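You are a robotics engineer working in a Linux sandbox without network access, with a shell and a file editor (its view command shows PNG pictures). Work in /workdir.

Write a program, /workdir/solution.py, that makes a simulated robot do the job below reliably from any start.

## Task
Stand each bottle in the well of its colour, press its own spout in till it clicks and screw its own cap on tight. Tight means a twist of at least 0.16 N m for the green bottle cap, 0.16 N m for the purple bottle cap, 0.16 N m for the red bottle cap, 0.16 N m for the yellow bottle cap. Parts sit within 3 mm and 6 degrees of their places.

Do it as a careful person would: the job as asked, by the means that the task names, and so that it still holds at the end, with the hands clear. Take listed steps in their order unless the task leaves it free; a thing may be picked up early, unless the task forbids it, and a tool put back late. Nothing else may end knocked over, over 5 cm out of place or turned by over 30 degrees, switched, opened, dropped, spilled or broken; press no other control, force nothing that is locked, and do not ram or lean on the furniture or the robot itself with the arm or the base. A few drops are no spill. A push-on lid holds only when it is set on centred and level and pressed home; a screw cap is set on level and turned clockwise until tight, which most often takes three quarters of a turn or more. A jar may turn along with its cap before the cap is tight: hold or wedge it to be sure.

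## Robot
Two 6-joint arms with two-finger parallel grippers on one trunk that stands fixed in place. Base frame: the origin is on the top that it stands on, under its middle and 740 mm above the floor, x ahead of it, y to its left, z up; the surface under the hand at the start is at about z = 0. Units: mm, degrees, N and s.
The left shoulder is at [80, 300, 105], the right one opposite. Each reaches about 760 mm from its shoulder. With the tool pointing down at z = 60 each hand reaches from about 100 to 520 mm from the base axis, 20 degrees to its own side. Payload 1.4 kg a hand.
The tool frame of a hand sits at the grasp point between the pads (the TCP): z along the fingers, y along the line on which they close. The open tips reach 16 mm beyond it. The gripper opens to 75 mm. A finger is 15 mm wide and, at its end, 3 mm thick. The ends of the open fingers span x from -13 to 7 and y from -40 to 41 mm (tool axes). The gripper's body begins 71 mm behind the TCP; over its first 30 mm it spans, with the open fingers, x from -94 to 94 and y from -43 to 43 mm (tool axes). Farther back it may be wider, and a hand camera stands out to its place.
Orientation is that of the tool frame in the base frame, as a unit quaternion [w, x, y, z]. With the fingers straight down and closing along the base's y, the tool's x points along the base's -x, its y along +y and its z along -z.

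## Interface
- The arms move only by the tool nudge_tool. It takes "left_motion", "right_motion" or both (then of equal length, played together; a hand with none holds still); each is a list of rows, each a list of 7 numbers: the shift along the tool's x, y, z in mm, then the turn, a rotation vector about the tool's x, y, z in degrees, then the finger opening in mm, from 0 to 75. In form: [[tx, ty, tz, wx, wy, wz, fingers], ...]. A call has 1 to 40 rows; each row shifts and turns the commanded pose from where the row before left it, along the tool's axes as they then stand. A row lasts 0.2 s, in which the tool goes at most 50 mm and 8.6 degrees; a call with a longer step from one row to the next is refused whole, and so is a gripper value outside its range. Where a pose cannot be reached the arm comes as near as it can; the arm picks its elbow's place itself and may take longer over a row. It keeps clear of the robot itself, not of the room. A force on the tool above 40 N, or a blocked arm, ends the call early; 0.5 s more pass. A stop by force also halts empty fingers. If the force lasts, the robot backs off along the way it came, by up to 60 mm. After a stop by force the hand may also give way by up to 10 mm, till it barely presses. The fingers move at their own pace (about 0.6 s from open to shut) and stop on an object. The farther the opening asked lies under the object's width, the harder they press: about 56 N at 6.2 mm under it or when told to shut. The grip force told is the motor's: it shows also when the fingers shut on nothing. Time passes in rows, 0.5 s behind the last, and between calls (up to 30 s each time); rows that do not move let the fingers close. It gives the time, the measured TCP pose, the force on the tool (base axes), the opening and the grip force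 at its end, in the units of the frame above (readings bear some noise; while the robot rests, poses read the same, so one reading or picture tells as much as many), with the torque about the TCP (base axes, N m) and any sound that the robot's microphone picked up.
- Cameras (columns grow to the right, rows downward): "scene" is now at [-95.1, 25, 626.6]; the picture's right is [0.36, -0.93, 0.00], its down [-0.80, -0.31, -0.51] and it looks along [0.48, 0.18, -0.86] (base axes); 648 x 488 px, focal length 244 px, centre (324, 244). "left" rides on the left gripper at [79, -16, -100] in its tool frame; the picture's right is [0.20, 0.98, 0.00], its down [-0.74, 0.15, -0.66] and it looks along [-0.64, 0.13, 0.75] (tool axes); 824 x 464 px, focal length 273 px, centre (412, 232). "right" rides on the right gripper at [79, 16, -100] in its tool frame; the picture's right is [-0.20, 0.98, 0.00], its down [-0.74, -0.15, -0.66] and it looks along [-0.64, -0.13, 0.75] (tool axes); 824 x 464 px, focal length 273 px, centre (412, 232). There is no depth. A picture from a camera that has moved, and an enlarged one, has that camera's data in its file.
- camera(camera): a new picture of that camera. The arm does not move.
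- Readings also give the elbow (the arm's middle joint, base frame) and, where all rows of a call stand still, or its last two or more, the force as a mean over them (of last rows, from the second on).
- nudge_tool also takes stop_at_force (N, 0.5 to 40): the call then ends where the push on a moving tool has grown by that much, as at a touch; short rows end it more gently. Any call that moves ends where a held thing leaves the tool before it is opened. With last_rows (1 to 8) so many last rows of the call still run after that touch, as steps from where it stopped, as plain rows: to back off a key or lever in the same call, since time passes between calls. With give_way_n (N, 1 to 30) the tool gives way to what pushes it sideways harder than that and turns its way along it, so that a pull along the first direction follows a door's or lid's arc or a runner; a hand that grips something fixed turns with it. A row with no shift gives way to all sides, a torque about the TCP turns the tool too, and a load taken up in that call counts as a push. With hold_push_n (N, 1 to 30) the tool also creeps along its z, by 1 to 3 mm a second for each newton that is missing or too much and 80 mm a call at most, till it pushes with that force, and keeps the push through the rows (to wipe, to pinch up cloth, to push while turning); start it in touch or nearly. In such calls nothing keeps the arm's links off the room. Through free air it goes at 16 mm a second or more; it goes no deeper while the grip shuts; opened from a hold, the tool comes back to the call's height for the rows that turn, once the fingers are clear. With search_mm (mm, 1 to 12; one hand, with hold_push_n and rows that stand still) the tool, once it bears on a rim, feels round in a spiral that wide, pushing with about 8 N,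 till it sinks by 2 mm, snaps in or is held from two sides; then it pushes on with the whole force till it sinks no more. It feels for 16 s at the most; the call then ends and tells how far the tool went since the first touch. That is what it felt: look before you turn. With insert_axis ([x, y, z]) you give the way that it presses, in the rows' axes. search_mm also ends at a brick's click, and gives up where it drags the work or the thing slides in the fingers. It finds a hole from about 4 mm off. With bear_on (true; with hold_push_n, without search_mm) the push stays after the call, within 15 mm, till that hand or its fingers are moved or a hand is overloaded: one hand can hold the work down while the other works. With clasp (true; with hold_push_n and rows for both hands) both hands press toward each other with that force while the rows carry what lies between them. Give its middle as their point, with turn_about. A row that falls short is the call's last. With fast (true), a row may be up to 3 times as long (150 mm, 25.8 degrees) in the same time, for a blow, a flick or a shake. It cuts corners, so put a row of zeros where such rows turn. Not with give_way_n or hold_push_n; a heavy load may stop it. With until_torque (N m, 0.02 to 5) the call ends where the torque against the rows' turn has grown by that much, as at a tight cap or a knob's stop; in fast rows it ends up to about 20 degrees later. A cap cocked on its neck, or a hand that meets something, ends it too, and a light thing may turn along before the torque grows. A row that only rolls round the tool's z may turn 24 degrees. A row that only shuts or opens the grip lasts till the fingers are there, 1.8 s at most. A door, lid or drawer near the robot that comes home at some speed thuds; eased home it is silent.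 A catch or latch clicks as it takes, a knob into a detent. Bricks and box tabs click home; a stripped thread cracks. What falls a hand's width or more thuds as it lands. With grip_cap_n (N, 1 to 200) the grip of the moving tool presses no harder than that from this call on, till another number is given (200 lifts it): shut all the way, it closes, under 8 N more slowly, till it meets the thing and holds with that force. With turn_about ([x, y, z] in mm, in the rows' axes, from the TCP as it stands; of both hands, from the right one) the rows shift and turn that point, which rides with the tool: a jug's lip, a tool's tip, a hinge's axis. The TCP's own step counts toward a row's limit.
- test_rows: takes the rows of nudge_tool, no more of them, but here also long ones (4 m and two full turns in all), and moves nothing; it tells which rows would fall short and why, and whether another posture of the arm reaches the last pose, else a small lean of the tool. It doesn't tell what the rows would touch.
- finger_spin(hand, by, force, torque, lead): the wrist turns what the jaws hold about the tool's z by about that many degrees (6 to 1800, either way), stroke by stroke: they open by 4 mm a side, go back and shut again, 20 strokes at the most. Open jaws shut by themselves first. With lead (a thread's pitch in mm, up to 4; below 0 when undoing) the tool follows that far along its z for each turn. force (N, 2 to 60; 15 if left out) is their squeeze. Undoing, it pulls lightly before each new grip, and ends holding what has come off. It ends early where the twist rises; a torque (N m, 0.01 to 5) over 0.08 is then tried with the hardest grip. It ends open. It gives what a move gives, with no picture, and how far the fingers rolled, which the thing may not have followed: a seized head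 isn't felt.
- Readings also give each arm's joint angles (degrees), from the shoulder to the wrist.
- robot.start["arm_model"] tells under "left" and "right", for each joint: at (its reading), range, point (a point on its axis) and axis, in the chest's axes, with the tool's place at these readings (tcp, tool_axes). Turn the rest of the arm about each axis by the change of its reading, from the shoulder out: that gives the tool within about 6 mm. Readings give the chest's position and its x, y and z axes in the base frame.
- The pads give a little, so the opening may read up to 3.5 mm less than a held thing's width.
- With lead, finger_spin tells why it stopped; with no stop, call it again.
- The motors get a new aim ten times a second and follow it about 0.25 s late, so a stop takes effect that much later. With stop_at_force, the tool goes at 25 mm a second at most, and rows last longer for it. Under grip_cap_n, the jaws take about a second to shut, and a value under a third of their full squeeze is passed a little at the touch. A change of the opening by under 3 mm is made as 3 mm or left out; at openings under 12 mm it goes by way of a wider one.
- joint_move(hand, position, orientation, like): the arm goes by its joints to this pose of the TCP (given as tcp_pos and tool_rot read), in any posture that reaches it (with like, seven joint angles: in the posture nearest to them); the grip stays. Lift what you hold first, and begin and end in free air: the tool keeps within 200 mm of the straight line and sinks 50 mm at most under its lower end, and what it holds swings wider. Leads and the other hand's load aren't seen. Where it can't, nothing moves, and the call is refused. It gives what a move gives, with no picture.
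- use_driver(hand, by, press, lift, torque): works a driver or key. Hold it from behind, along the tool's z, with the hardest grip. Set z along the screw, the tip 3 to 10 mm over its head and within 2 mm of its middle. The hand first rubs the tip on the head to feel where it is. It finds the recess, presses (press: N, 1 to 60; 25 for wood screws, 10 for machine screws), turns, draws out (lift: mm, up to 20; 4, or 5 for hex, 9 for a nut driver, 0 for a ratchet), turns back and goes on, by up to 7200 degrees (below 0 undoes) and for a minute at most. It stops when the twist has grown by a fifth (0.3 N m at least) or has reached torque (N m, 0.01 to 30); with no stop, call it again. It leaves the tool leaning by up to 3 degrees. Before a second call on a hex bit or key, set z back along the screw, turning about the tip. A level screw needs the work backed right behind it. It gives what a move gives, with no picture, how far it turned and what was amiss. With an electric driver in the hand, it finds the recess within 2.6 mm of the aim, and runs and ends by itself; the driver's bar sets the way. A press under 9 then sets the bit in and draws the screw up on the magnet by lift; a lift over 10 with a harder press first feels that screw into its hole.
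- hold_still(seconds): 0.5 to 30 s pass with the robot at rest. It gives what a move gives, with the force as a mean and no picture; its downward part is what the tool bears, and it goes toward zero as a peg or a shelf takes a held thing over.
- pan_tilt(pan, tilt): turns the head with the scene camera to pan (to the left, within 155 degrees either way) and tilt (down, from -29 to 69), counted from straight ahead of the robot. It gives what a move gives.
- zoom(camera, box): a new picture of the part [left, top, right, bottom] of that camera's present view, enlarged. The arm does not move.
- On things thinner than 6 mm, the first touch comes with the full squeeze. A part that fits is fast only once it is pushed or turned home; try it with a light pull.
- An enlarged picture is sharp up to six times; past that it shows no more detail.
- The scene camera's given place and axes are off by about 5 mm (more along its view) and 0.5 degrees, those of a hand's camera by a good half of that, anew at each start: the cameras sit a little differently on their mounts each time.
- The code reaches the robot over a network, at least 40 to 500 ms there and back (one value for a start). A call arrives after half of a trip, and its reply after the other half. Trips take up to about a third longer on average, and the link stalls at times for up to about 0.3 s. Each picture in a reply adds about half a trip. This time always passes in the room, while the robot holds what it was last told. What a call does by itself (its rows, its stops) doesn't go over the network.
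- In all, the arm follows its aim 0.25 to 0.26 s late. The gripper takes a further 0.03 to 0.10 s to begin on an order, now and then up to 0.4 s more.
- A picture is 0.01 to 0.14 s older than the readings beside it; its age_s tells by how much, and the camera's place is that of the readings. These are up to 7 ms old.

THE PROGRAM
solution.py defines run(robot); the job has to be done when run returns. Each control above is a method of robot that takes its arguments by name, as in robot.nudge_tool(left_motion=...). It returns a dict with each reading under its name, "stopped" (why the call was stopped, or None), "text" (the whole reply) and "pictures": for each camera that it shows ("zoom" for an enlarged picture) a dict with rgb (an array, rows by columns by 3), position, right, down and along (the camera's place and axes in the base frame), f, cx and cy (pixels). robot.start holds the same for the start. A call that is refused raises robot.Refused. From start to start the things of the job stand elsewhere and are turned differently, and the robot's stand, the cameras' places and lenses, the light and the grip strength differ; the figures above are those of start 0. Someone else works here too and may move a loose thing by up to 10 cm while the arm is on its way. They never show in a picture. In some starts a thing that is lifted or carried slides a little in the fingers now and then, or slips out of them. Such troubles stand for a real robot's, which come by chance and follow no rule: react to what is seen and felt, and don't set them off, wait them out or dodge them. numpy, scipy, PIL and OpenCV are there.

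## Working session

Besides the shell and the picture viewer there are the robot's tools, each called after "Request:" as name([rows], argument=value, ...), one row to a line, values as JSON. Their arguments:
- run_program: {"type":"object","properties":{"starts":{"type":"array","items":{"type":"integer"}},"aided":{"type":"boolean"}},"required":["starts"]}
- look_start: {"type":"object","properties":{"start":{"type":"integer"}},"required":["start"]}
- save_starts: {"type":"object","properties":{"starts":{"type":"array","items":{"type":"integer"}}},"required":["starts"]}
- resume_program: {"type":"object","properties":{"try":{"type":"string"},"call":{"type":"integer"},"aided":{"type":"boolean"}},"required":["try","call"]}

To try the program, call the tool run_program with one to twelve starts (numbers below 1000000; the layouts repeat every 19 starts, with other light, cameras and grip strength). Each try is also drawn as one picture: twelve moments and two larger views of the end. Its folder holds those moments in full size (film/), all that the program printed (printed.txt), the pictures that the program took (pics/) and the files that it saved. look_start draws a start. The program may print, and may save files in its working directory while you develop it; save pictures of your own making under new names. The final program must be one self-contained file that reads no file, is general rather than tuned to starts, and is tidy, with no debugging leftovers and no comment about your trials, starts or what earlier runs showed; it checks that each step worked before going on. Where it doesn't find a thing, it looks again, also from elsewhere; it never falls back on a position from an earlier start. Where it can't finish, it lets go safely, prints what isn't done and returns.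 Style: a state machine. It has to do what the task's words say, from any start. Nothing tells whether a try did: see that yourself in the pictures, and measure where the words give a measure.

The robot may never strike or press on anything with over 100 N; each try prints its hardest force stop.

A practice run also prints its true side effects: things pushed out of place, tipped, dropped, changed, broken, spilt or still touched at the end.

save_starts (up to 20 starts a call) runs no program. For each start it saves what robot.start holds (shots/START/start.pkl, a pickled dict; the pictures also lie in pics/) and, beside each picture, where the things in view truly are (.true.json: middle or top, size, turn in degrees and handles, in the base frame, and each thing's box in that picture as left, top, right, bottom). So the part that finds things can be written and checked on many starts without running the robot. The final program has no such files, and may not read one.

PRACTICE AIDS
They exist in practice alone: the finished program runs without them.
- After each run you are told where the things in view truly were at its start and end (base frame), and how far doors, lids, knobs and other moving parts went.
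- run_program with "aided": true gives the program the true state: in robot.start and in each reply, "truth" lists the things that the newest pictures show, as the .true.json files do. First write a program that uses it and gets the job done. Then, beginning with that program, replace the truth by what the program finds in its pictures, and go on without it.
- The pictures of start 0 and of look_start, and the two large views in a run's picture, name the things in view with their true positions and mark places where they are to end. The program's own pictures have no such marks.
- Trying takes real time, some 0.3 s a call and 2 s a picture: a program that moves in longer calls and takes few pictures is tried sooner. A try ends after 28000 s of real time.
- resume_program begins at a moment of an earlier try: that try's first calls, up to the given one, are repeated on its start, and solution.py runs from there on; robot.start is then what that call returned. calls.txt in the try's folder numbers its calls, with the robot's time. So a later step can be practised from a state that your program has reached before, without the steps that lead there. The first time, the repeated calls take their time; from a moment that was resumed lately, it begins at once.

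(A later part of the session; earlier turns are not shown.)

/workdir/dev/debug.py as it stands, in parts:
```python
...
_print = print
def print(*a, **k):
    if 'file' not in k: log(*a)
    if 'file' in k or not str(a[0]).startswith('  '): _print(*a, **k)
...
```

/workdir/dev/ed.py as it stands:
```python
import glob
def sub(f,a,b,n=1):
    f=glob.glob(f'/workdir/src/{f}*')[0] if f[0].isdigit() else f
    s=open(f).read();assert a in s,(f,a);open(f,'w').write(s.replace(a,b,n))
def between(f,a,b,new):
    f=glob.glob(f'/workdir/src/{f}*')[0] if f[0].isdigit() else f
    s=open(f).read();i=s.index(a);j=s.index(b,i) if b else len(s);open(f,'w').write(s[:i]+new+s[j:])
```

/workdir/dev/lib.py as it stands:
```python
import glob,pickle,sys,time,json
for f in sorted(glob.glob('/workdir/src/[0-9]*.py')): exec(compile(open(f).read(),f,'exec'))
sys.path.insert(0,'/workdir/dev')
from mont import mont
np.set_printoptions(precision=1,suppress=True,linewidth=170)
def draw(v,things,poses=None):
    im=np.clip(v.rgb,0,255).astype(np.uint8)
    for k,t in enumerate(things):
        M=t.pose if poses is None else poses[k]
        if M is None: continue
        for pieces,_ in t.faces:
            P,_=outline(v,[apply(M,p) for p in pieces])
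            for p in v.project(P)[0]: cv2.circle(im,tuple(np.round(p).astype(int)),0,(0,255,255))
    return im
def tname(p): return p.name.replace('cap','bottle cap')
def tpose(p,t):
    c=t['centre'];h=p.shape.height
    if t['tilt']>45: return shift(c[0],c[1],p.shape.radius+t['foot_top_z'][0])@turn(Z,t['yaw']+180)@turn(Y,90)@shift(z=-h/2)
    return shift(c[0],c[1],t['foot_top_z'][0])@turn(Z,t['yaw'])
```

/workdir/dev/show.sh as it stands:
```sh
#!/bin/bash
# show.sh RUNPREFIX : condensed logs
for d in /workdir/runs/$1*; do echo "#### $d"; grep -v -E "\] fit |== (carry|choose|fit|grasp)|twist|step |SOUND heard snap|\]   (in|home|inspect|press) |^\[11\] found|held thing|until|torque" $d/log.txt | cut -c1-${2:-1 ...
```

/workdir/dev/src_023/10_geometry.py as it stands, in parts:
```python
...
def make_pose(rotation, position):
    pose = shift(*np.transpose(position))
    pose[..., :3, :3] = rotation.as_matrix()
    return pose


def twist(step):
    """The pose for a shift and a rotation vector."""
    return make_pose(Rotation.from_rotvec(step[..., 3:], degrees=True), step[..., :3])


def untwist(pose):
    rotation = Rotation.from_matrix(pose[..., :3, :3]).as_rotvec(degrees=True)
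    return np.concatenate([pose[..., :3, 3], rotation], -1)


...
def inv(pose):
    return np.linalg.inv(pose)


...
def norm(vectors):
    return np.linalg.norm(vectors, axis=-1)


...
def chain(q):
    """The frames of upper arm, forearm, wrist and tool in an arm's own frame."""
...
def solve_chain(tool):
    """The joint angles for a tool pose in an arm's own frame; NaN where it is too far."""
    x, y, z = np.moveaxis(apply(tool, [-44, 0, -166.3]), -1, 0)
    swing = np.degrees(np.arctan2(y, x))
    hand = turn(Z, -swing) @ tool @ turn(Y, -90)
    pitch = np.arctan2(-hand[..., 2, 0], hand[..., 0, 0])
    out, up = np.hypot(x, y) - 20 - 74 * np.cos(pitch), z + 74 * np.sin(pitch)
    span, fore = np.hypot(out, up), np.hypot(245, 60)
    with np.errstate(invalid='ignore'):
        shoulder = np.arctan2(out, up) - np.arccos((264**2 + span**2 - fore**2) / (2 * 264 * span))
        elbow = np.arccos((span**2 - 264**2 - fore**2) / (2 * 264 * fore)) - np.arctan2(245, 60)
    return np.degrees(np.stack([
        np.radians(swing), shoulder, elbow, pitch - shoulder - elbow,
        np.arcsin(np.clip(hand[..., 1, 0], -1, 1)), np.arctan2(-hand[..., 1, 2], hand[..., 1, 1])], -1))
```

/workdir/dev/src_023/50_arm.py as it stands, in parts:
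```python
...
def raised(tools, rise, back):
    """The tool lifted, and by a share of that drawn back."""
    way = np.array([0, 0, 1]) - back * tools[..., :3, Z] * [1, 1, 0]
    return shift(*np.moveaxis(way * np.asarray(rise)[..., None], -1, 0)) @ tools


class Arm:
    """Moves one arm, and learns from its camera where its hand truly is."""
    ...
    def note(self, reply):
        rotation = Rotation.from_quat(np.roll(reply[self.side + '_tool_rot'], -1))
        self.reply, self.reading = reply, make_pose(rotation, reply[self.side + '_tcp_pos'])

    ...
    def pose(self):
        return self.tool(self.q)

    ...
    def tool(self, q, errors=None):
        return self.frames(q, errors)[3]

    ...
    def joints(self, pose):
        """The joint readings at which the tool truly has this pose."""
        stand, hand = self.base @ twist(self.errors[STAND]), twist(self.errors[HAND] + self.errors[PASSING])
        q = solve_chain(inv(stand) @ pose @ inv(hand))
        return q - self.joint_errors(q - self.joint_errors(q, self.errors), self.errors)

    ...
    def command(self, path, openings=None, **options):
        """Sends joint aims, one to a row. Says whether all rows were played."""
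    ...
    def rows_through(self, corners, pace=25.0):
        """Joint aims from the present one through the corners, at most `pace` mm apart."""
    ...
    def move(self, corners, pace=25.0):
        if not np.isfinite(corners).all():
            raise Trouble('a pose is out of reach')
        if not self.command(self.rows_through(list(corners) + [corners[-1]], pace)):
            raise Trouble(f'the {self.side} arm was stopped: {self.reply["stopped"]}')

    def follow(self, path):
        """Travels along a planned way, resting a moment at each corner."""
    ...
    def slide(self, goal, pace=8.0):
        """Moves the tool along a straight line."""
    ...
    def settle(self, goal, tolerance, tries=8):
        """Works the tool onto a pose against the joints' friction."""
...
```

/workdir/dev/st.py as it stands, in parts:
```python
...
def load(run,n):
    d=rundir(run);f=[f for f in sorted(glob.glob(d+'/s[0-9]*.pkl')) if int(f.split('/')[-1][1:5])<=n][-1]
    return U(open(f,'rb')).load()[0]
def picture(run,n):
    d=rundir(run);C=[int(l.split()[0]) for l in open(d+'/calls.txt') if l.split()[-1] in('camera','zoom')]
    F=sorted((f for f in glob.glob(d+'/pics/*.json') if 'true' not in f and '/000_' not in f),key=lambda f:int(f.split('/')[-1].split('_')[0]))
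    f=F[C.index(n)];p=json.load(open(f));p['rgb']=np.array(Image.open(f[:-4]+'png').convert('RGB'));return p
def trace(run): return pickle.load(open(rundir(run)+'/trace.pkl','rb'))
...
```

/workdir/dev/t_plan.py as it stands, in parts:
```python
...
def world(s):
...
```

View /workdir/v/m.png

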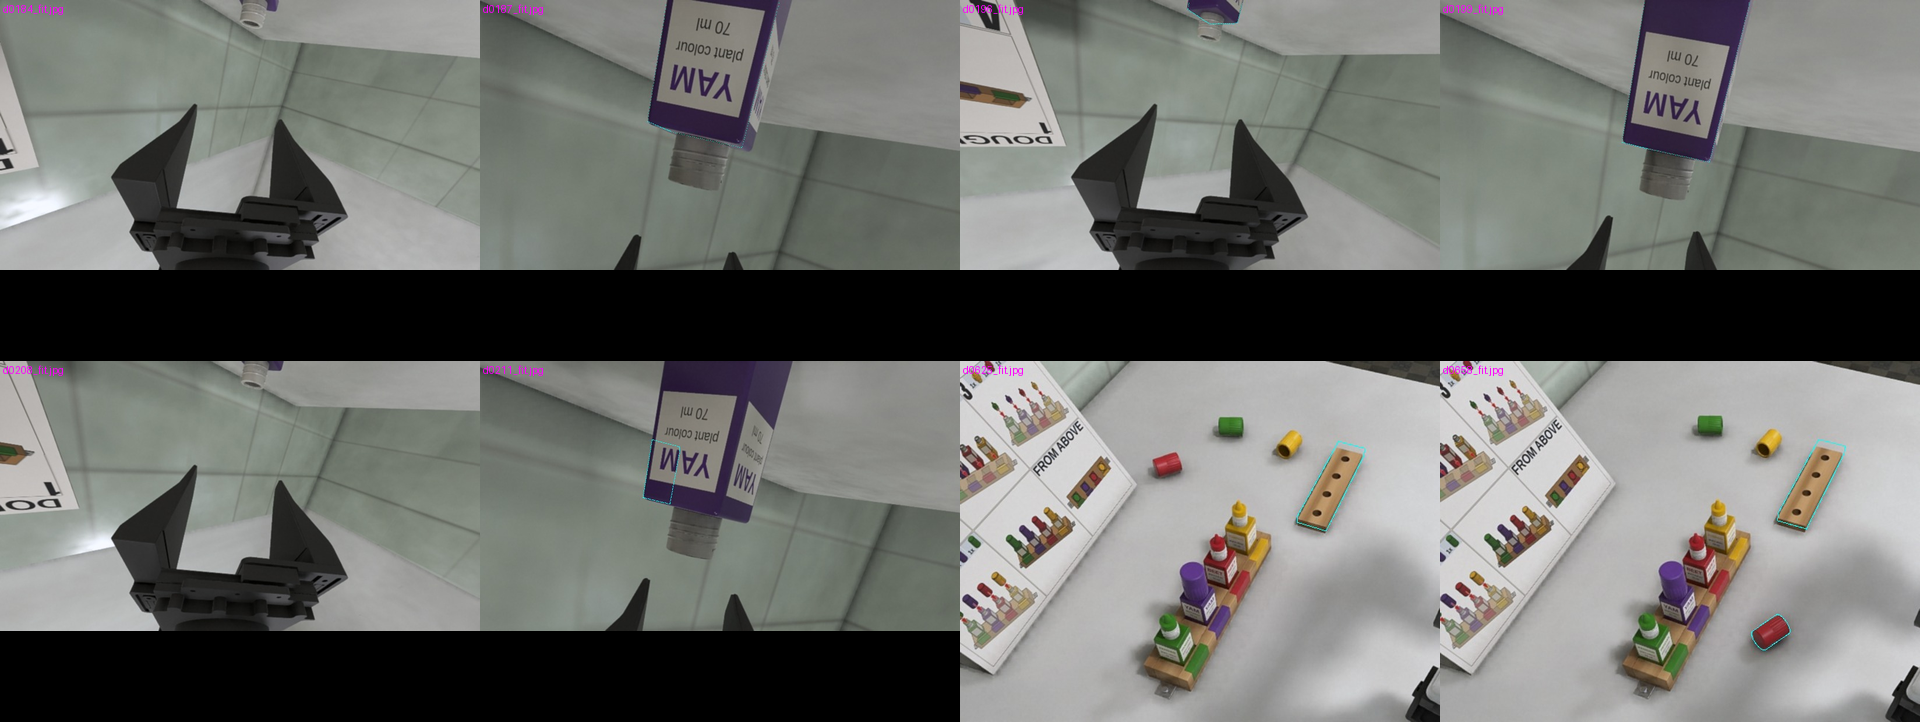

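```bash
cd /workdir; S=runs/025_start33; grep -n pan_tilt $S/calls.txt; dev/show.sh 025_start33 130 | awk -F'[][]' '$2>225 && $2<625' | grep -v wiggled| head -50; cat > /tmp/a.py <<'EOF'
exec(open('dev/st.py').read())
for n in (12,625):
    p=picture('025_start33',n);print(p['position'],p['along'],p['f'],p['cx'],p['cy'])
for n in (12,300,500,625):
    j=load('025_start33',n);print(j.world.rack.pose[:3,3],j.world.board.pose[:3,3])
EOF
python /tmp/a.py; grep -E "^\[(12|42|625|658)\] fit" $S/log.txt | cut -c1-150
```

```text
[250] == press t=0 cpu=42
[264] == approach green spout left  cost 7.7 w20.4 o34.4 pitch 51 t=0 cpu=44
[307] == press t=0 cpu=69
[327] == approach purple spout right  cost 8.1 w20.4 o36.4 pitch 61 t=0 cpu=70
[333] approach: the purple spout is gone
[333] == recover t=0 cpu=70
[337] found purple spout [ 488.7 -446.8   10.3] tilt 91 ev 0.00
[339] == approach purple spout right  cost 5.5 w20.4 o34.4 pitch 79 t=0 cpu=71
[380] == press t=0 cpu=72
[395] == approach yellow spout right stage cost 8.1 w20.4 o34.4 pitch 82 t=0 cpu=78
[417] == lay_down t=684 cpu=79
[430] == approach yellow spout right  cost 4.1 w20.4 o34.4 pitch 69 t=0 cpu=79
[458] == press t=0 cpu=81
[473] == approach purple cap right  cost 3.3 w32 o46.0 pitch 72 t=0 cpu=83
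[518] == screw t=0 cpu=85
[566] changed green cap [ 768.3 -289.4   15.3] [ 728.1 -276.    16. ] dot 1.0 ev 1.52
[566] changed red cap [ 710.2 -144.4   14.8] [ 672.7 -137.8   16. ] dot 1.0 ev 1.39
[566] changed yellow cap [ 672.9 -369.6   16.1] [ 638.9 -352.9   16. ] dot 1.0 ev 0.66
[566] == approach green cap right stage cost 8.9 w44 o58.0 pitch 40 t=0 cpu=93
[569] changed green cap [ 728.1 -276.    16. ] [ 767.9 -290.    16.3] dot 1.0 ev 2.07
[569] changed yellow cap [ 638.9 -352.9   16. ] [ 674.6 -372.    16.1] dot 1.0 ev 2.48
[569] approach: the green cap cannot be taken as planned
[569] == recover t=0 cpu=94
[572] changed green cap [ 767.3 -289.6   16.3] [ 791.5 -296.1   16.1] dot 1.0 ev 1.63
[574] changed green cap [ 791.8 -295.9   16.1] [ 727.2 -275.8   16. ] dot 0.9 ev 1.75
[574] changed yellow cap [ 674.3 -371.7   16.1] [ 638.  -351.8   16. ] dot 1.0 ev 0.64
[574] == approach green cap right stage cost 11.9 w44 o58.0 pitch 40 t=0 cpu=101
[576] changed green cap [ 727.2 -275.8   16. ] [ 767.4 -289.1   16.1] dot 1.0 ev 2.28
[576] changed yellow cap [ 638.  -351.8   16. ] [ 674.1 -370.7   16. ] dot 1.0 ev 2.36
[576] approach: the green cap cannot be taken as planned
[576] == recover t=0 cpu=101
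[581] changed green cap [ 769.8 -288.5   16.5] [ 728.3 -277.9   16. ] dot 1.0 ev 1.75
[581] changed yellow cap [ 677.3 -370.5   16.1] [ 639.4 -355.3   16. ] dot 1.0 ev 0.83
[581] == approach green cap right stage cost 12.4 w32 o56.0 pitch 38 t=0 cpu=109
[583] changed green cap [ 728.3 -277.9   16. ] [ 778.6 -287.4   16.4] dot 1.0 ev 0.40
[583] changed red cap [ 672.8 -139.3   15.9] [ 718.7 -136.9   16.2] dot 1.0 ev 0.58
[583] approach: the green cap cannot be taken as planned
[583] == recover t=0 cpu=109
[588] changed green cap [ 772.3 -290.2   16.4] [ 728.4 -277.9   16. ] dot 1.0 ev 1.55
[588] changed red cap [ 713.5 -143.7   16.2] [ 672.7 -139.1   16. ] dot 1.0 ev 1.41
[588] == approach green cap right stage cost 12.6 w44 o68.0 pitch 40 t=0 cpu=117
[590] changed green cap [ 728.4 -277.9   16. ] [ 766.4 -289.1   15.9] dot 1.0 ev 1.49
[590] approach: the green cap cannot be taken as planned
[590] == recover t=0 cpu=118
[595] changed green cap [ 767.4 -288.6   16. ] [ 728.6 -276.1   16. ] dot 1.0 ev 1.44
[595] == approach green cap right stage cost 14.8 w44 o58.0 pitch 40 t=0 cpu=125
[597] changed green cap [ 728.6 -276.1   16. ] [ 767.8 -289.5   16. ] dot 1.0 ev 2.11
[597] changed yellow cap [ 639.6 -355.4   16. ] [ 673.8 -370.8   16.1] dot 1.0 ev 2.44
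[597] approach: the green cap cannot be taken as planned
[597] == recover t=0 cpu=126
[-97.0, -26.4, 625.4] [0.4603, -0.1925, -0.8666] 395.2 349.7 236.6
[-97.0, -26.4, 625.4] [0.4603, -0.1925, -0.8666] 695.9 428.7 419.0
[ 382.6 -118.8   -0. ] [ 544.1 -394.6   -0.1]
[ 382.6 -118.8    0. ] [ 544.3 -394.6    0. ]
[ 382.6 -118.8    0. ] [ 544.3 -394.8    0.2]
[ 382.6 -118.8    0. ] [ 544.3 -394.8    0.2]
[12] fit [-2.   2.6 10.2 -0.1 -0.  -0.1] [1.2 1.5 1.4] rack:0.46 board:0.69 red bottle:0.65 yellow bottle:0.53 purple cap:0.97 red cap:0.93 yellow cap
[42] fit [ 0.2  2.3  0.4 -0.4  0.4 -0.2] [0.3 0.3 0.2] rack:0.88
[625] fit [ 0.7 -0.3 -7.3  0.2  0.3  0. ] [3.9 3.9 4.5] board:0.66
[658] fit [ 1.2 -0.5 -5.5  0.3  0.4  0. ] [3.9 3.9 4. ] board:0.63 red cap:0.84
```

```bash
cd /workdir; awk -F'[][]' '$2>=597 && $2<=622' runs/025_start33/log.txt | cut -c1-190; cat > /tmp/a.py <<'EOF'
exec(open('dev/st.py').read())
for n,h,kw,r in trace('025_start33'):
    if 603<=n<=616: print(n,h,len(kw.get(h+'_motion',[])),r[h+'_tcp_pos'],r[h+'_joint angles'],r[h+'_force'],r['stopped'] and r['stopped'][:60])
EOF
python /tmp/a.py
```

```text
[597] changed green cap [ 728.6 -276.1   16. ] [ 767.8 -289.5   16. ] dot 1.0 ev 2.11
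[597] changed yellow cap [ 639.6 -355.4   16. ] [ 673.8 -370.8   16.1] dot 1.0 ev 2.44
[597] fit [ 0.   0.  -0.1  0.  -0.   0. ] [1.  1.1 0.6] green cap:0.86 yellow cap:0.88
[597] approach: the green cap cannot be taken as planned
[597] == recover t=0 cpu=126
[600] changed green cap [ 767.4 -289.3   16. ] [ 779.5 -293.3   16.1] dot 1.0 ev 2.62
[600] fit [-0.   0.2 -1.   0.2  0.   0. ] [1.  1.1 0.7] green cap:0.78 yellow cap:0.88
[600] == choose t=0 cpu=126
[602] fit [ 1.2  0.  -9.2  0.2  0.3  0.1] [3.4 3.4 3.9] board:0.61 red bottle:0.22
[602] changed green cap [ 778.5 -292.2   16.2] [ 727.9 -275.8   16. ] dot 1.0 ev 1.58
[602] changed yellow cap [ 680.6 -373.6   16.4] [ 638.9 -352.8   16. ] dot 1.0 ev 0.86
[602] == approach green cap right stage cost 15.5 w32 o56.0 pitch 47 t=0 cpu=135
[604] fit [0. 0. 0. 0. 0. 0.] [1.  1.1 0.8] 
[604] approach: the green cap is gone
[604] == recover t=0 cpu=135
[605] STOP stopped in row 2 (right hand): the force on the tool passed its limit at 40 N (the readings are from after the stop); the commanded pose is now the measured one []
[605] recover: the right arm was stopped: stopped in row 2 (right hand): the force on the tool passed its limit at 40 N (the readings are from after the stop); the commanded pose is now the 
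[605] == recover t=1105 cpu=135
[608] found green cap [ 736.3 -300.    16. ] tilt 90 ev 0.00
[608] changed red cap [ 672.1 -137.4   15.9] [ 689.  -169.4   16. ] dot 1.0 ev 1.12
[608] changed yellow cap [ 638.9 -352.8   16. ] [ 653.3 -376.2   16. ] dot 1.0 ev 0.00
[608] fit [-0.  0.  0. -0.  0. -0.] [1.  1.1 0.8] yellow cap:0.71
[608] == choose t=0 cpu=136
[611] fit [ 2.  -0.3 -9.7  0.2  0.2  0.1] [3.3 3.4 3.9] board:0.64 red bottle:0.24
[611] changed green cap [ 736.3 -300.    16. ] [ 728.7 -275.9   16. ] dot 0.9 ev 1.74
[611] changed red cap [ 689.  -169.4   16. ] [ 673. -137.   16.] dot 1.0 ev 1.18
[611] changed yellow cap [ 653.4 -376.2   16. ] [ 639.8 -352.9   16. ] dot 1.0 ev 0.72
[611] == approach green cap right stage cost 15.7 w44 o68.0 pitch 40 t=0 cpu=143
[613] changed green cap [ 728.7 -275.9   16. ] [ 766.3 -287.9   15.8] dot 1.0 ev 1.41
[613] fit [ 0.1  0.   0.2  0.  -0.   0. ] [1.  1.2 0.6] green cap:0.89
[613] approach: the green cap cannot be taken as planned
[613] == recover t=0 cpu=144
[616] fit [ 0.1  0.   0.2  0.  -0.   0. ] [1.  1.2 0.7] green cap:0.91
[616] == choose t=0 cpu=144
[618] fit [ 1.6 -0.3 -9.7  0.3  0.3  0.1] [3.3 3.3 3.9] board:0.67 red bottle:0.24
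[618] changed green cap [ 767.2 -289.1   15.5] [ 727.6 -275.7   16. ] dot 1.0 ev 1.67
[618] == approach green cap right stage cost 15.5 w32 o56.0 pitch 37 t=0 cpu=152
[620] changed green cap [ 727.6 -275.7   16. ] [ 772.4 -289.3   16.2] dot 1.0 ev 0.96
[620] changed red cap [ 673. -137.   16.] [ 714.1 -141.9   16.1] dot 1.0 ev 0.45
[620] fit [-0.  -0.  -0.1 -0.   0.  -0. ] [1.1 1.2 0.7] green cap:0.89 red cap:0.90
[620] approach: the green cap cannot be taken as planned
[620] == recover t=0 cpu=153
603 right 33 [696.8, -281.4, 72.4] [-0.1, 66.5, 0.0, 21.7, 52.0, 72.2, -46.7] [-13.2, 0.3, -4.0] None
605 right 3 [681.1, -281.2, 33.1] [-0.2, 67.9, 0.0, 25.2, 53.3, 72.2, -46.5] [3.7, 0.0, -0.7] stopped in row 2 (right hand): the force on the tool passed 
606 right 2 [684.6, -281.2, 36.2] [-0.2, 68.2, 0.0, 24.2, 53.1, 72.2, -46.5] [7.7, -0.7, 0.7] None
607 right 7 [663.1, -300.0, 84.8] [-2.1, 55.0, 0.0, 39.3, 49.9, 71.3, -48.1] [0.7, 0.2, 1.2] None
609 right 31 [160.4, -461.6, 198.5] [-59.3, -20.8, 0.0, 103.8, 80.0, 88.4, -1.3] [-0.4, -0.7, -1.8] None
610 right 0 [159.4, -459.0, 202.8] [-58.1, -20.4, 0.0, 102.4, 81.7, 89.8, 0.1] [-0.1, 1.2, -1.3] None
612 right 35 [688.4, -272.8, 118.6] [2.8, 45.9, 0.0, 56.2, 24.3, 90.6, -1.9] [-1.1, -0.5, -0.5] None
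614 right 2 [688.2, -274.1, 116.9] [2.6, 45.8, 0.0, 56.5, 24.2, 90.6, -1.9] [2.6, -0.9, -0.1] None
615 right 6 [686.6, -274.1, 155.5] [2.6, 45.9, 0.0, 48.0, 31.9, 90.6, -1.9] [-3.2, -0.2, -2.1] None
```

```bash
cd /workdir; cat > /tmp/a.py <<'EOF'
exec(open('dev/st.py').read())
for run in sorted(glob.glob('runs/025*')):
  run=run[5:];j=load(run,0);aim={a.side:a.aim for a in j.arms};worst=[]
  for n,h,kw,r in trace(run):
    a=j.arms[h=='right'];a.note(r)
    if 'position' in kw: aim[h]=make_pose(Rotation.from_quat(np.roll(kw['orientation'],-1)),kw['position'])
    else:
        for row in kw[h+'_motion']: aim[h]=aim[h]@twist(np.array(row[:6]))
    if r['stopped'] or any('out of reach' in k for k in r): aim[h]=a.reading
    d=(a.reading-aim[h])[:3,3]
    if run.endswith('33') and 596<=n<=606: print(n,h,len(kw.get(h+'_motion',[])),aim[h][:3,3],d,solve_chain(inv(a.base)@aim[h]),a.q,r[h+'_force'],[k for k in r if not k.startswith(('left','right','chest'))])
    if norm(d)>22 and len(kw.get(h+'_motion',[]))<40: worst.append((n,int(norm(d))))
  print(run,worst[:20])
EOF
python /tmp/a.py
```

```text
025_start21 []
025_start23 [(305, 40)]
025_start24 [(277, 29), (334, 29), (335, 40), (442, 32), (443, 43), (531, 30), (532, 41)]
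025_start26 [(264, 32), (265, 44), (329, 40), (330, 55), (331, 68), (388, 30), (389, 41)]
025_start27 [(405, 30), (406, 40), (495, 39), (591, 35), (592, 47), (707, 31)]
025_start28 [(307, 40), (308, 55), (309, 68), (479, 30), (480, 41)]
025_start30 [(344, 30), (345, 40), (403, 40)]
596 right 37 [ 690.  -254.3  123.9] [-0.6 -1.4 -0.7] [  8.9  51.9 -46.6  34.3 -23.2  18.2] [  8.9  51.5 -45.6  33.7 -23.3  18. ] [-0.8, -0.2, -0.5] ['stopped', 'text', 'time', 'head pan, tilt']
598 right 2 [ 689.6 -256.1  123.6] [-0.3 -0.6 -2. ] [  8.8  51.6 -45.8  33.8 -23.1  18.1] [  8.8  51.5 -45.2  33.4 -23.2  17.9] [2.2, 0.5, -0.1] ['stopped', 'text', 'time', 'head pan, tilt']
599 right 6 [ 689.2 -256.9  156.8] [-0.1  0.2 -0.8] [  8.7  56.  -61.9  45.5 -23.2  17.9] [  8.8  56.  -61.6  45.4 -23.4  18. ] [-7.9, -1.5, -2.4] ['stopped', 'text', 'time', 'head pan, tilt']
601 right 33 [ 159.6 -459.4  203.5] [ 1.4 -0.8  2.2] [-58. -20.  12.  82.   0.  -0.] [-57.5 -19.9  11.4  82.   -0.3   0.3] [0.9, 0.4, 0.6] ['stopped', 'text', 'time', 'head pan, tilt']
603 right 33 [ 704.2 -281.    98.1] [ -7.4  -0.4 -25.7] [ -0.2  66.1 -71.4  51.9  18.  -46.9] [ -0.1  66.4 -68.   51.9  17.7 -46.8] [-13.2, 0.3, -4.0] ['stopped', 'text', 'time', 'head pan, tilt']
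605 right 3 [ 681.1 -281.2   33.1] [0. 0. 0.] [ -0.1  68.2 -65.6  53.9  17.8 -46.5] [ -0.1  68.2 -65.6  53.9  17.8 -46.5] [3.7, 0.0, -0.7] ['stopped', 'text', 'time', 'head pan, tilt', 'stops so far', 'stopped in row 2 (right hand)']
606 right 2 [ 681.1 -281.2   33.1] [3.5 0.  3.1] [ -0.1  68.2 -65.6  53.9  17.8 -46.5] [ -0.1  68.6 -66.7  53.6  17.8 -46.4] [7.7, -0.7, 0.7] ['stopped', 'text', 'time', 'head pan, tilt', 'stops so far']
025_start33 [(259, 31), (322, 29), (390, 29), (468, 34), (603, 26)]
025_start34 [(276, 31), (338, 34), (421, 29), (422, 40), (526, 29), (527, 39)]
025_start35 [(311, 22), (492, 25), (493, 31)]
025_start36 [(268, 30), (269, 41), (270, 52), (330, 41), (331, 56), (396, 33), (397, 45)]
025_start37 []
```

```bash
cd /workdir; cat > dev/x_far.py <<'EOF'
def run(robot):
    arm = Arm(robot, 'left')
    def go(q, tag=''):
        ok = arm.command(arm.rows_through([np.array(q, float)] * 2))
        r = arm.reply
        _print(tag, np.array(q), '->', np.array(r['left_joint angles'])[[0, 1, 3, 4, 5, 6]] - [0, 0, 90, 0, 90, 0], (arm.reading - arm.base @ chain(np.array(q, float))[3])[:3, 3], r['left_force'], ok, [r[k] for k in r if 'out of' in k])
    go([0, 20, -30, 40, 0, 0])
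    for wrist in ((15, 0, 0), (40, 18, -47)):
        for e in (-55, -62, -66, -68, -70, -72, -74, -75.5, -70, -60):
            go([0, 55 - (e + 70) / 2, e, *wrist])
        go([0, 10, -10, 40, 0, 0], 'back')
        go([0, 55, -71.5, *wrist], 'fast')
        go([0, 55, -71.5, *wrist], 'stay')
        go([0, 10, -10, 40, 0, 0], 'back')
EOF
python build.py --extra dev/x_far.py
```

```text
(no output)
```

Request:
run_program(starts=[8])

```text
start 8: the program crashed; ended at 11 s after 6 calls; force stops 4, the hardest at 43 N; side effects: none; picture: runs/026_start8/film.png
truly, at the start (base frame, mm): green bottle middle [275.0, 70.0, 44.0], turned 50.0 degrees; purple bottle middle [210.0, -119.0, 44.0], turned 84.0 degrees; red bottle middle [229.0, 35.0, 44.0], turned -50.0 degrees; yellow bottle middle [134.0, 187.0, 44.0], turned 89.0 degrees; green spout middle [569.0, -79.0, 11.0], turned -116.0 degrees; green bottle cap middle [312.0, -345.0, 16.0], turned 36.0 degrees; purple spout middle [597.0, -147.0, 11.0], turned 26.0 degrees; purple bottle cap middle [380.0, -447.0, 16.0], turned 19.0 degrees; red spout middle [656.0, -533.0, 11.0], turned -163.0 degrees; red bottle cap middle [755.0, -323.0, 16.0], turned -155.0 degrees; yellow spout middle [447.0, 26.0, 11.0], turned -84.0 degrees; yellow bottle cap middle [544.0, -283.0, 16.0], turned -18.0 degrees; spout board middle [543.0, -390.0, 8.0], turned -45.0 degrees; bottle leaflet middle [617.0, 132.0, 133.0], turned -45.0 degrees
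truly, at the end (base frame, mm): green bottle middle [275.0, 70.0, 44.0], turned 50.0 degrees; purple bottle middle [210.0, -119.0, 44.0], turned 84.0 degrees; red bottle middle [229.0, 35.0, 44.0], turned -50.0 degrees; yellow bottle middle [134.0, 187.0, 44.0], turned 89.0 degrees; green spout middle [569.0, -79.0, 11.0], turned -116.0 degrees; green bottle cap middle [312.0, -345.0, 16.0], turned 36.0 degrees; purple spout middle [597.0, -147.0, 11.0], turned 26.0 degrees; purple bottle cap middle [380.0, -447.0, 16.0], turned 19.0 degrees; red spout middle [656.0, -533.0, 11.0], turned -163.0 degrees; red bottle cap middle [755.0, -323.0, 16.0], turned -155.0 degrees; yellow spout middle [447.0, 26.0, 11.0], turned -84.0 degrees; yellow bottle cap middle [544.0, -283.0, 16.0], turned -18.0 degrees; spout board middle [543.0, -390.0, 8.0], turned -45.0 degrees; bottle leaflet middle [626.0, 136.0, 133.0], turned -47.0 degrees
 [  0  20 -30  40   0   0] -> [  0.6  19.9 -29.7  46.2  -0.5   1.3] [-19.2  -7.8 -19.6] [-3.4, -2.7, 0.9] True []
 [  0.   47.5 -55.   15.    0.    0. ] -> [  1.9  22.7 -35.2  51.    0.7   5.6] [-173.5  -19.5  -23.3] [0.5, -0.9, -0.6] False []
 [  0.  51. -62.  15.   0.   0.] -> [  3.2  27.7 -43.8  56.    1.6   8.3] [-173.6  -30.6  -39.6] [-2.8, -0.9, -3.1] False []
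 [  0.  53. -66.  15.   0.   0.] -> [  4.   32.4 -52.9  62.9   1.3  12.1] [-177.4  -42.   -49.1] [-2.3, -0.3, -1.5] False []
 [  0.  54. -68.  15.   0.   0.] -> [  4.8  39.1 -65.3  68.8   0.2  14.3] [-170.7  -54.   -51.9] [3.6, -1.0, 2.1] False []
 [  0.  55. -70.  15.   0.   0.] -> [  5.4  44.1 -73.9  64.7   0.2  12.6] [-142.   -62.2  -37.9] [-21.0, -7.9, 4.0] False ['row 5 (row 5: the arm is stretched; short by 21.0 mm and 4.0 degrees)']
  r = _umath_linalg.det(a, signature=signature)
Traceback (most recent call last):
  File "solution.py", line 1962, in run
    go([0, 55 - (e + 70) / 2, e, *wrist])
    ~~^^^^^^^^^^^^^^^^^^^^^^^^^^^^^^^^^^^
  File "solution.py", line 1956, in go
    ok = arm.command(arm.rows_through([np.array(q, float)] * 2))
                     ~~~~~~~~~~~~~~~~^^^^^^^^^^^^^^^^^^^^^^^^^^
  File "solution.py", line 914, in rows_through
    steps = untwist(inv(poses[:-1]) @ poses[1:])
  File "solution.py", line 53, in untwist
    rotation = Rotation.from_matrix(pose[..., :3, :3]).as_rotvec(degrees=True)
               ~~~~~~~~~~~~~~~~~~~~^^^^^^^^^^^^^^^^^^^
  File "scipy/spatial/transform/_rotation.pyx", line 1159, in scipy.spatial.transform._rotation.Rotation.from_matrix
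numpy.linalg.LinAlgError: SVD did not converge
```

```bash
cd /workdir; python - <<'EOF'
import sys;sys.path.insert(0,'dev')
from ed import *
sub('10','"""The joint angles for a tool pose in an arm\'s own frame; NaN where it is too far."""','"""The joint angles for a tool pose in an arm\'s own frame; where it is too far, the elbow is straight."""')
between('10',"    with np.errstate(invalid='ignore'):","    return np.degrees(np.stack([","""    span = np.clip(span, 264 - fore + 1, 264 + fore - 1e-3)
    shoulder = np.arctan2(out, up) - np.arccos((264**2 + span**2 - fore**2) / (2 * 264 * span))
    elbow = np.arccos((span**2 - 264**2 - fore**2) / (2 * 264 * fore)) - np.arctan2(245, 60)
""")
EOF
sed -i "s/'left'/'right'/; s/left_/right_/g" dev/x_far.py; sed -i "s/go(\[0, /go([-10, /g" dev/x_far.py; python build.py --extra dev/x_far.py; cat dev/x_far.py | head -8
```

```text
def run(robot):
    arm = Arm(robot, 'right')
    def go(q, tag=''):
        ok = arm.command(arm.rows_through([np.array(q, float)] * 2))
        r = arm.reply
        _print(tag, np.array(q), '->', np.array(r['right_joint angles'])[[0, 1, 3, 4, 5, 6]] - [0, 0, 90, 0, 90, 0], (arm.reading - arm.base @ chain(np.array(q, float))[3])[:3, 3], r['right_force'], ok, [r[k] for k in r if 'out of' in k])
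    go([-10, 20, -30, 40, 0, 0])
    for wrist in ((15, 0, 0), (40, 18, -47)):
```

Request:
run_program(starts=[8])

```text
start 8: the program ran to its end; ended at 47 s after 29 calls; force stops 0; side effects: none; picture: runs/027_start8/film.png
truly, at the start (base frame, mm): green bottle middle [275.0, 70.0, 44.0], turned 50.0 degrees; purple bottle middle [210.0, -119.0, 44.0], turned 84.0 degrees; red bottle middle [229.0, 35.0, 44.0], turned -50.0 degrees; yellow bottle middle [134.0, 187.0, 44.0], turned 89.0 degrees; green spout middle [569.0, -79.0, 11.0], turned -116.0 degrees; green bottle cap middle [312.0, -345.0, 16.0], turned 36.0 degrees; purple spout middle [597.0, -147.0, 11.0], turned 26.0 degrees; purple bottle cap middle [380.0, -447.0, 16.0], turned 19.0 degrees; red spout middle [656.0, -533.0, 11.0], turned -163.0 degrees; red bottle cap middle [755.0, -323.0, 16.0], turned -155.0 degrees; yellow spout middle [447.0, 26.0, 11.0], turned -84.0 degrees; yellow bottle cap middle [544.0, -283.0, 16.0], turned -18.0 degrees; spout board middle [543.0, -390.0, 8.0], turned -45.0 degrees; bottle leaflet middle [617.0, 132.0, 133.0], turned -45.0 degrees
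truly, at the end (base frame, mm): green bottle middle [275.0, 70.0, 44.0], turned 50.0 degrees; purple bottle middle [210.0, -119.0, 44.0], turned 84.0 degrees; red bottle middle [229.0, 35.0, 44.0], turned -50.0 degrees; yellow bottle middle [134.0, 187.0, 44.0], turned 89.0 degrees; green spout middle [569.0, -79.0, 11.0], turned -116.0 degrees; green bottle cap middle [312.0, -345.0, 16.0], turned 36.0 degrees; purple spout middle [597.0, -147.0, 11.0], turned 26.0 degrees; purple bottle cap middle [380.0, -447.0, 16.0], turned 19.0 degrees; red spout middle [656.0, -533.0, 11.0], turned -163.0 degrees; red bottle cap middle [755.0, -323.0, 16.0], turned -155.0 degrees; yellow spout middle [447.0, 26.0, 11.0], turned -84.0 degrees; yellow bottle cap middle [544.0, -283.0, 16.0], turned -18.0 degrees; spout board middle [543.0, -390.0, 8.0], turned -45.0 degrees; bottle leaflet middle [617.0, 132.0, 133.0], turned -45.0 degrees
] True []
 [-10.   57.8 -75.5  15.    0.    0. ] -> [-10.   55.9 -72.2  13.3  -0.1   0.2] [-1.3  0.2  3.1] [-3.6, -0.1, 0.2] True []
 [-10.  55. -70.  15.   0.   0.] -> [ -9.9  54.4 -68.9  14.6   0.    0.2] [-0.2  1.2 -0.8] [-0.3, -0.2, -0.6] True []
 [-10.  50. -60.  15.   0.   0.] -> [-10.   49.1 -58.   14.2  -0.1   0.1] [-1.1  1.1 -2.6] [-8.4, 1.6, -3.1] True []
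back [-10  10 -10  40   0   0] -> [-10.   10.   -9.7  39.5   0.1  -0.1] [ 0.5 -0.4 -1.4] [2.5, -0.1, 0.6] True []
fast [-10.   55.  -71.5  15.    0.    0. ] -> [-10.1  54.8 -74.2  16.    0.    0. ] [-6.   0.1 18.9] [0.4, 0.6, 0.2] True []
stay [-10.   55.  -71.5  15.    0.    0. ] -> [-10.   54.9 -74.2  16.2   0.    0. ] [-5.7  1.3 17.9] [-1.2, -0.4, 1.1] True []
back [-10  10 -10  40   0   0] -> [-10.1  10.1  -9.8  39.5   0.    0.1] [ 1.3 -0.5 -0.6] [1.0, -0.7, 1.1] True []
 [-10.   47.5 -55.   40.   18.  -47. ] -> [ -9.9  46.4 -53.   39.  -17.7 -47. ] [-1.7  0.7  0.6] [-9.0, 1.6, -4.4] True []
 [-10.  51. -62.  40.  18. -47.] -> [ -9.9  50.  -60.5  39.2 -18.  -47.1] [-0.9  1.6  2.5] [8.4, -1.6, 3.4] True []
 [-10.  53. -66.  40.  18. -47.] -> [ -9.9  51.7 -63.7  38.8 -18.1 -47. ] [-1.2  1.4  1.5] [-7.8, 1.4, -2.1] True []
 [-10.  54. -68.  40.  18. -47.] -> [ -9.9  52.1 -65.   38.3 -18.  -47. ] [-1.5  1.   5.2] [4.4, -1.9, 1.1] True []
 [-10.  55. -70.  40.  18. -47.] -> [-10.   53.2 -66.8  38.4 -18.  -47. ] [-1.1  0.9  2.7] [0.2, 0.1, 0.5] True []
 [-10.  56. -72.  40.  18. -47.] -> [-10.   56.  -71.7  40.1 -18.1 -47. ] [-0.2  0.4 -1.9] [3.2, 0.0, 1.3] True []
 [-10.  57. -74.  40.  18. -47.] -> [-10.   55.2 -69.7  38.  -18.1 -47. ] [-0.2  0.3 -4.2] [1.4, -0.1, 0.6] True []
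 [-10.   57.8 -75.5  40.   18.  -47. ] -> [ -9.8  55.8 -71.8  38.2 -18.1 -47. ] [-0.8  2.3  1.4] [5.5, -1.3, 0.3] True []
 [-10.  55. -70.  40.  18. -47.] -> [-10.   53.6 -67.1  38.3 -18.1 -47.1] [-0.4  0.2 -0.1] [-5.7, 1.4, -2.0] True []
 [-10.  50. -60.  40.  18. -47.] -> [ -9.8  49.5 -58.1  39.6 -18.  -47.1] [-1.3  2.  -7.7] [-0.5, -0.3, -2.1] True []
back [-10  10 -10  40   0   0] -> [-9.9 10.  -9.8 39.5  0.   0.1] [1.2 0.4 0.5] [1.6, -0.2, 0.2] True []
fast [-10.   55.  -71.5  40.   18.  -47. ] -> [ -9.9  54.5 -68.9  39.2 -17.8 -47. ] [  0.4   0.8 -11.1] [5.8, -1.2, 0.7] True []
stay [-10.   55.  -71.5  40.   18.  -47. ] -> [ -9.9  54.5 -68.5  39.  -17.9 -47. ] [  0.9   0.9 -13.5] [5.0, -1.0, 1.4] True []
back [-10  10 -10  40   0   0] -> [-10.    9.7  -8.2  39.5  -0.4  -0.1] [-3.1  1.1 -8.9] [3.9, -1.2, 1.7] True []
```

```bash
cd /workdir; cat > dev/x_far.py <<'EOF'
def run(robot):
    arm = Arm(robot, 'right')
    def show(tag, q):
        _print(tag, q[1:4], (arm.q - q)[1:4], (arm.reading - arm.base @ chain(q)[3])[:3, 3])
    home = np.array([-10, 10, -10, 40, 0, 0.])
    for q in ([-10, 60, -70, 15, 0, 0], [-10, 58, -70, 40, 18, -47], [-10, 78, -68, -3, 0, 0]):
        q = np.array(q, float)
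        arm.follow([home]); arm.follow([q]); show('fast', q)
        arm.command(np.array([q + [0.2, 0, 0, 0, 0, 0], q] * 3)); show(' wiggle', q)
        arm.aim_known = False; arm.follow([q]); show(' jm', q)
        arm.follow([home]); show(' home', home); arm.command(np.linspace(home, q, 41)[1:]); show('slow', q)
        goal = arm.tool(q)
        for i in range(3): arm.settle(goal, 0.8, 1); show('  settle', q)
EOF
python build.py --extra dev/x_far.py
```

```text
(no output)
```

Request:
run_program(starts=[8])

```text
start 8: the program ran to its end; ended at 78 s after 30 calls; force stops 0; side effects: none; picture: runs/028_start8/film.png
truly, at the start (base frame, mm): green bottle middle [275.0, 70.0, 44.0], turned 50.0 degrees; purple bottle middle [210.0, -119.0, 44.0], turned 84.0 degrees; red bottle middle [229.0, 35.0, 44.0], turned -50.0 degrees; yellow bottle middle [134.0, 187.0, 44.0], turned 89.0 degrees; green spout middle [569.0, -79.0, 11.0], turned -116.0 degrees; green bottle cap middle [312.0, -345.0, 16.0], turned 36.0 degrees; purple spout middle [597.0, -147.0, 11.0], turned 26.0 degrees; purple bottle cap middle [380.0, -447.0, 16.0], turned 19.0 degrees; red spout middle [656.0, -533.0, 11.0], turned -163.0 degrees; red bottle cap middle [755.0, -323.0, 16.0], turned -155.0 degrees; yellow spout middle [447.0, 26.0, 11.0], turned -84.0 degrees; yellow bottle cap middle [544.0, -283.0, 16.0], turned -18.0 degrees; spout board middle [543.0, -390.0, 8.0], turned -45.0 degrees; bottle leaflet middle [617.0, 132.0, 133.0], turned -45.0 degrees
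truly, at the end (base frame, mm): green bottle middle [275.0, 70.0, 44.0], turned 50.0 degrees; purple bottle middle [210.0, -119.0, 44.0], turned 84.0 degrees; red bottle middle [229.0, 35.0, 44.0], turned -50.0 degrees; yellow bottle middle [134.0, 187.0, 44.0], turned 89.0 degrees; green spout middle [569.0, -79.0, 11.0], turned -116.0 degrees; green bottle cap middle [312.0, -345.0, 16.0], turned 36.0 degrees; purple spout middle [597.0, -147.0, 11.0], turned 26.0 degrees; red bottle cap middle [755.0, -323.0, 16.0], turned -155.0 degrees; yellow spout middle [447.0, 26.0, 11.0], turned -84.0 degrees; yellow bottle cap middle [544.0, -283.0, 16.0], turned -18.0 degrees; spout board middle [543.0, -390.0, 8.0], turned -45.0 degrees; bottle leaflet middle [617.0, 132.0, 133.0], turned -45.0 degrees
fast [ 60. -70.  15.] [-0.  -0.3  0.1] [-0.3  0.7  2.1]
 wiggle [ 60. -70.  15.] [-0.8  1.4 -0.8] [-0.3  1.6  0.9]
 jm [ 60. -70.  15.] [-0.8  1.7 -1. ] [-0.2  0.2  0. ]
 home [ 10. -10.  40.] [ 0.4  0.6 -0.1] [-0.2 -0.8 -7. ]
slow [ 60. -70.  15.] [-1.1  1.2 -1.3] [-1.4 -0.8  9.5]
  settle [ 60. -70.  15.] [-2.2  5.2 -2.6] [-0.6  0.4 -5.6]
  settle [ 60. -70.  15.] [-0.3  1.8 -0.1] [  0.2  -0.  -10.8]
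  settle [ 60. -70.  15.] [ 1.1 -1.   1.5] [  0.9   0.1 -11.6]
fast [ 58. -70.  40.] [-0.9  1.5 -0.7] [-0.9  0.8  1.7]
 wiggle [ 58. -70.  40.] [-1.   2.8 -1.4] [-0.3 -0.3 -4.4]
 jm [ 58. -70.  40.] [-1.   2.6 -1.4] [-0.2 -0.1 -2.8]
 home [ 10. -10.  40.] [ 0.3  1.6 -0.6] [ -1.1   0.9 -11.6]
slow [ 58. -70.  40.] [ 0.6 -1.5  0.8] [0.1 0.8 2.1]
  settle [ 58. -70.  40.] [-0.2  1.  -0.5] [ 0.2 -0.3 -3. ]
  settle [ 58. -70.  40.] [ 0.6 -2.   1. ] [-0.3 -0.3  4.5]
  settle [ 58. -70.  40.] [-0.6  2.  -0.9] [ 0.1  1.1 -4.8]
fast [ 78. -68.  -3.] [ 0.5 -1.   0.9] [ 0.   1.  -0.9]
 wiggle [ 78. -68.  -3.] [ 0.1  0.1 -0. ] [ 0.1  0.9 -2. ]
 jm [ 78. -68.  -3.] [ 0.1  0.2 -0.2] [ 0.1  0.5 -2.8]
 home [ 10. -10.  40.] [ 0.3 -0.2 -0.3] [ 2.1 -0.6  0.3]
slow [ 78. -68.  -3.] [ 0.7 -1.1  1.5] [-0.9  0.8 -6.9]
  settle [ 78. -68.  -3.] [-1.   1.8 -1.8] [0.4 0.2 4.2]
  settle [ 78. -68.  -3.] [-0.2 -0.1 -0.3] [0.4 0.  4.7]
  settle [ 78. -68.  -3.] [-1.7  3.9 -2.5] [-0.9  0.2 -0.6]
```

```bash
cd /workdir; python - <<'EOF'
import sys;sys.path.insert(0,'dev')
from ed import *
between('50',"    def settle(self","    def lead_for",'''    def settle(self, goal, tolerance, tries=8):
        """Works the tool onto a pose against the joints' friction, by damped least squares."""
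        weights = np.array([1, 1, 1, 3, 3, 3])
        for _ in range(tries):
            miss = untwist(inv(self.pose) @ goal)
            if norm(miss[:3]) < tolerance and norm(miss[3:]) < 0.7:
                break
            slope = weights * untwist(inv(self.pose) @ self.tool(self.q + 0.01 * np.eye(6))) / 0.01
            step = np.linalg.solve(slope @ slope.T + 0.5 * np.eye(6), slope @ (weights * miss))
            self.bias = np.clip(self.bias + 0.6 * step, -2.5, 2.5)
            self.move([self.joints(goal) + self.bias])

''')
EOF
cat > dev/x_far.py <<'EOF'
def run(robot):
    arm = Arm(robot, 'right')
    home = np.array([-10, 10, -10, 40, 0, 0.])
    for q in ([-10, 62, -70, 15, 0, 0], [-10, 58, -70, 40, 18, -47], [-10, 76, -69, -1, 0, 0], [-10, 70, -62, 0, 0, 0], [-10, 50, -50, 35, 0, 0]):
        goal = arm.tool(np.array(q, float)); out = []
        arm.follow([home]); arm.follow([arm.joints(raised(goal, 35, 0.5))]); out.append(f'{(arm.pose - raised(goal, 35, 0.5))[2, 3]:.1f}')
        for rise in (35, 20, 5, 0):
            g = raised(goal, rise, 0.5); arm.slide(g); out.append(f'| {(arm.pose - g)[2, 3]:.1f}')
            for i in range(4): arm.settle(g, 1, 1); out.append(f'{(arm.pose - g)[2, 3]:.1f}')
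        _print(*out, (arm.pose - g)[:3, 3])
EOF
python build.py --extra dev/x_far.py
```

```text
(no output)
```

Request:
run_program(starts=[8])

```text
start 8: the program ran to its end; ended at 103 s after 75 calls; force stops 0; side effects: none; picture: runs/029_start8/film.png
truly, at the start (base frame, mm): green bottle middle [275.0, 70.0, 44.0], turned 50.0 degrees; purple bottle middle [210.0, -119.0, 44.0], turned 84.0 degrees; red bottle middle [229.0, 35.0, 44.0], turned -50.0 degrees; yellow bottle middle [134.0, 187.0, 44.0], turned 89.0 degrees; green spout middle [569.0, -79.0, 11.0], turned -116.0 degrees; green bottle cap middle [312.0, -345.0, 16.0], turned 36.0 degrees; purple spout middle [597.0, -147.0, 11.0], turned 26.0 degrees; purple bottle cap middle [380.0, -447.0, 16.0], turned 19.0 degrees; red spout middle [656.0, -533.0, 11.0], turned -163.0 degrees; red bottle cap middle [755.0, -323.0, 16.0], turned -155.0 degrees; yellow spout middle [447.0, 26.0, 11.0], turned -84.0 degrees; yellow bottle cap middle [544.0, -283.0, 16.0], turned -18.0 degrees; spout board middle [543.0, -390.0, 8.0], turned -45.0 degrees; bottle leaflet middle [617.0, 132.0, 133.0], turned -45.0 degrees
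truly, at the end (base frame, mm): green bottle middle [275.0, 70.0, 44.0], turned 50.0 degrees; purple bottle middle [210.0, -119.0, 44.0], turned 84.0 degrees; red bottle middle [229.0, 35.0, 44.0], turned -50.0 degrees; yellow bottle middle [134.0, 187.0, 44.0], turned 89.0 degrees; green spout middle [569.0, -79.0, 11.0], turned -116.0 degrees; green bottle cap middle [312.0, -345.0, 16.0], turned 36.0 degrees; purple spout middle [597.0, -147.0, 11.0], turned 26.0 degrees; purple bottle cap middle [380.0, -447.0, 16.0], turned 19.0 degrees; red spout middle [656.0, -533.0, 11.0], turned -163.0 degrees; red bottle cap middle [755.0, -323.0, 16.0], turned -155.0 degrees; yellow spout middle [447.0, 26.0, 11.0], turned -84.0 degrees; yellow bottle cap middle [544.0, -283.0, 16.0], turned -18.0 degrees; spout board middle [543.0, -390.0, 8.0], turned -45.0 degrees; bottle leaflet middle [617.0, 132.0, 133.0], turned -45.0 degrees
9.2 | 0.4 1.3 -3.7 5.9 -7.8 | 0.1 0.1 0.1 0.1 0.1 | 0.0 0.0 0.0 0.0 0.0 | -3.8 -0.3 -0.3 -0.3 -0.3 [-0.4 -0.6 -0.3]
0.6 | 1.2 0.1 -4.8 -1.7 -5.2 | 1.1 -2.3 0.1 0.1 0.1 | 21.8 -26.8 4.2 0.2 1.3 | 3.1 -0.7 -0.7 -0.7 -0.7 [ 0.  -0.1 -0.7]
3.6 | 2.8 2.0 0.4 0.4 0.4 | -1.6 0.7 -0.6 -0.6 -0.6 | 4.0 -7.6 -4.9 -2.2 -0.6 | 9.1 -0.5 -0.5 -0.5 -0.5 [-0.2  0.1 -0.5]
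0.0 | 0.0 1.8 1.6 1.5 0.2 | -0.1 0.0 0.0 0.0 0.0 | 1.0 -0.6 -0.6 -0.6 -0.6 | 2.6 -8.2 -0.8 0.2 0.2 [ 0.4 -0.8  0.2]
-1.0 | -1.0 1.1 1.1 1.1 0.7 | 2.7 0.9 -0.7 -0.7 -0.7 | 1.7 -1.1 -1.1 -1.1 -1.6 | 3.1 0.6 0.6 0.6 0.6 [0.2 0.  0.6]
```

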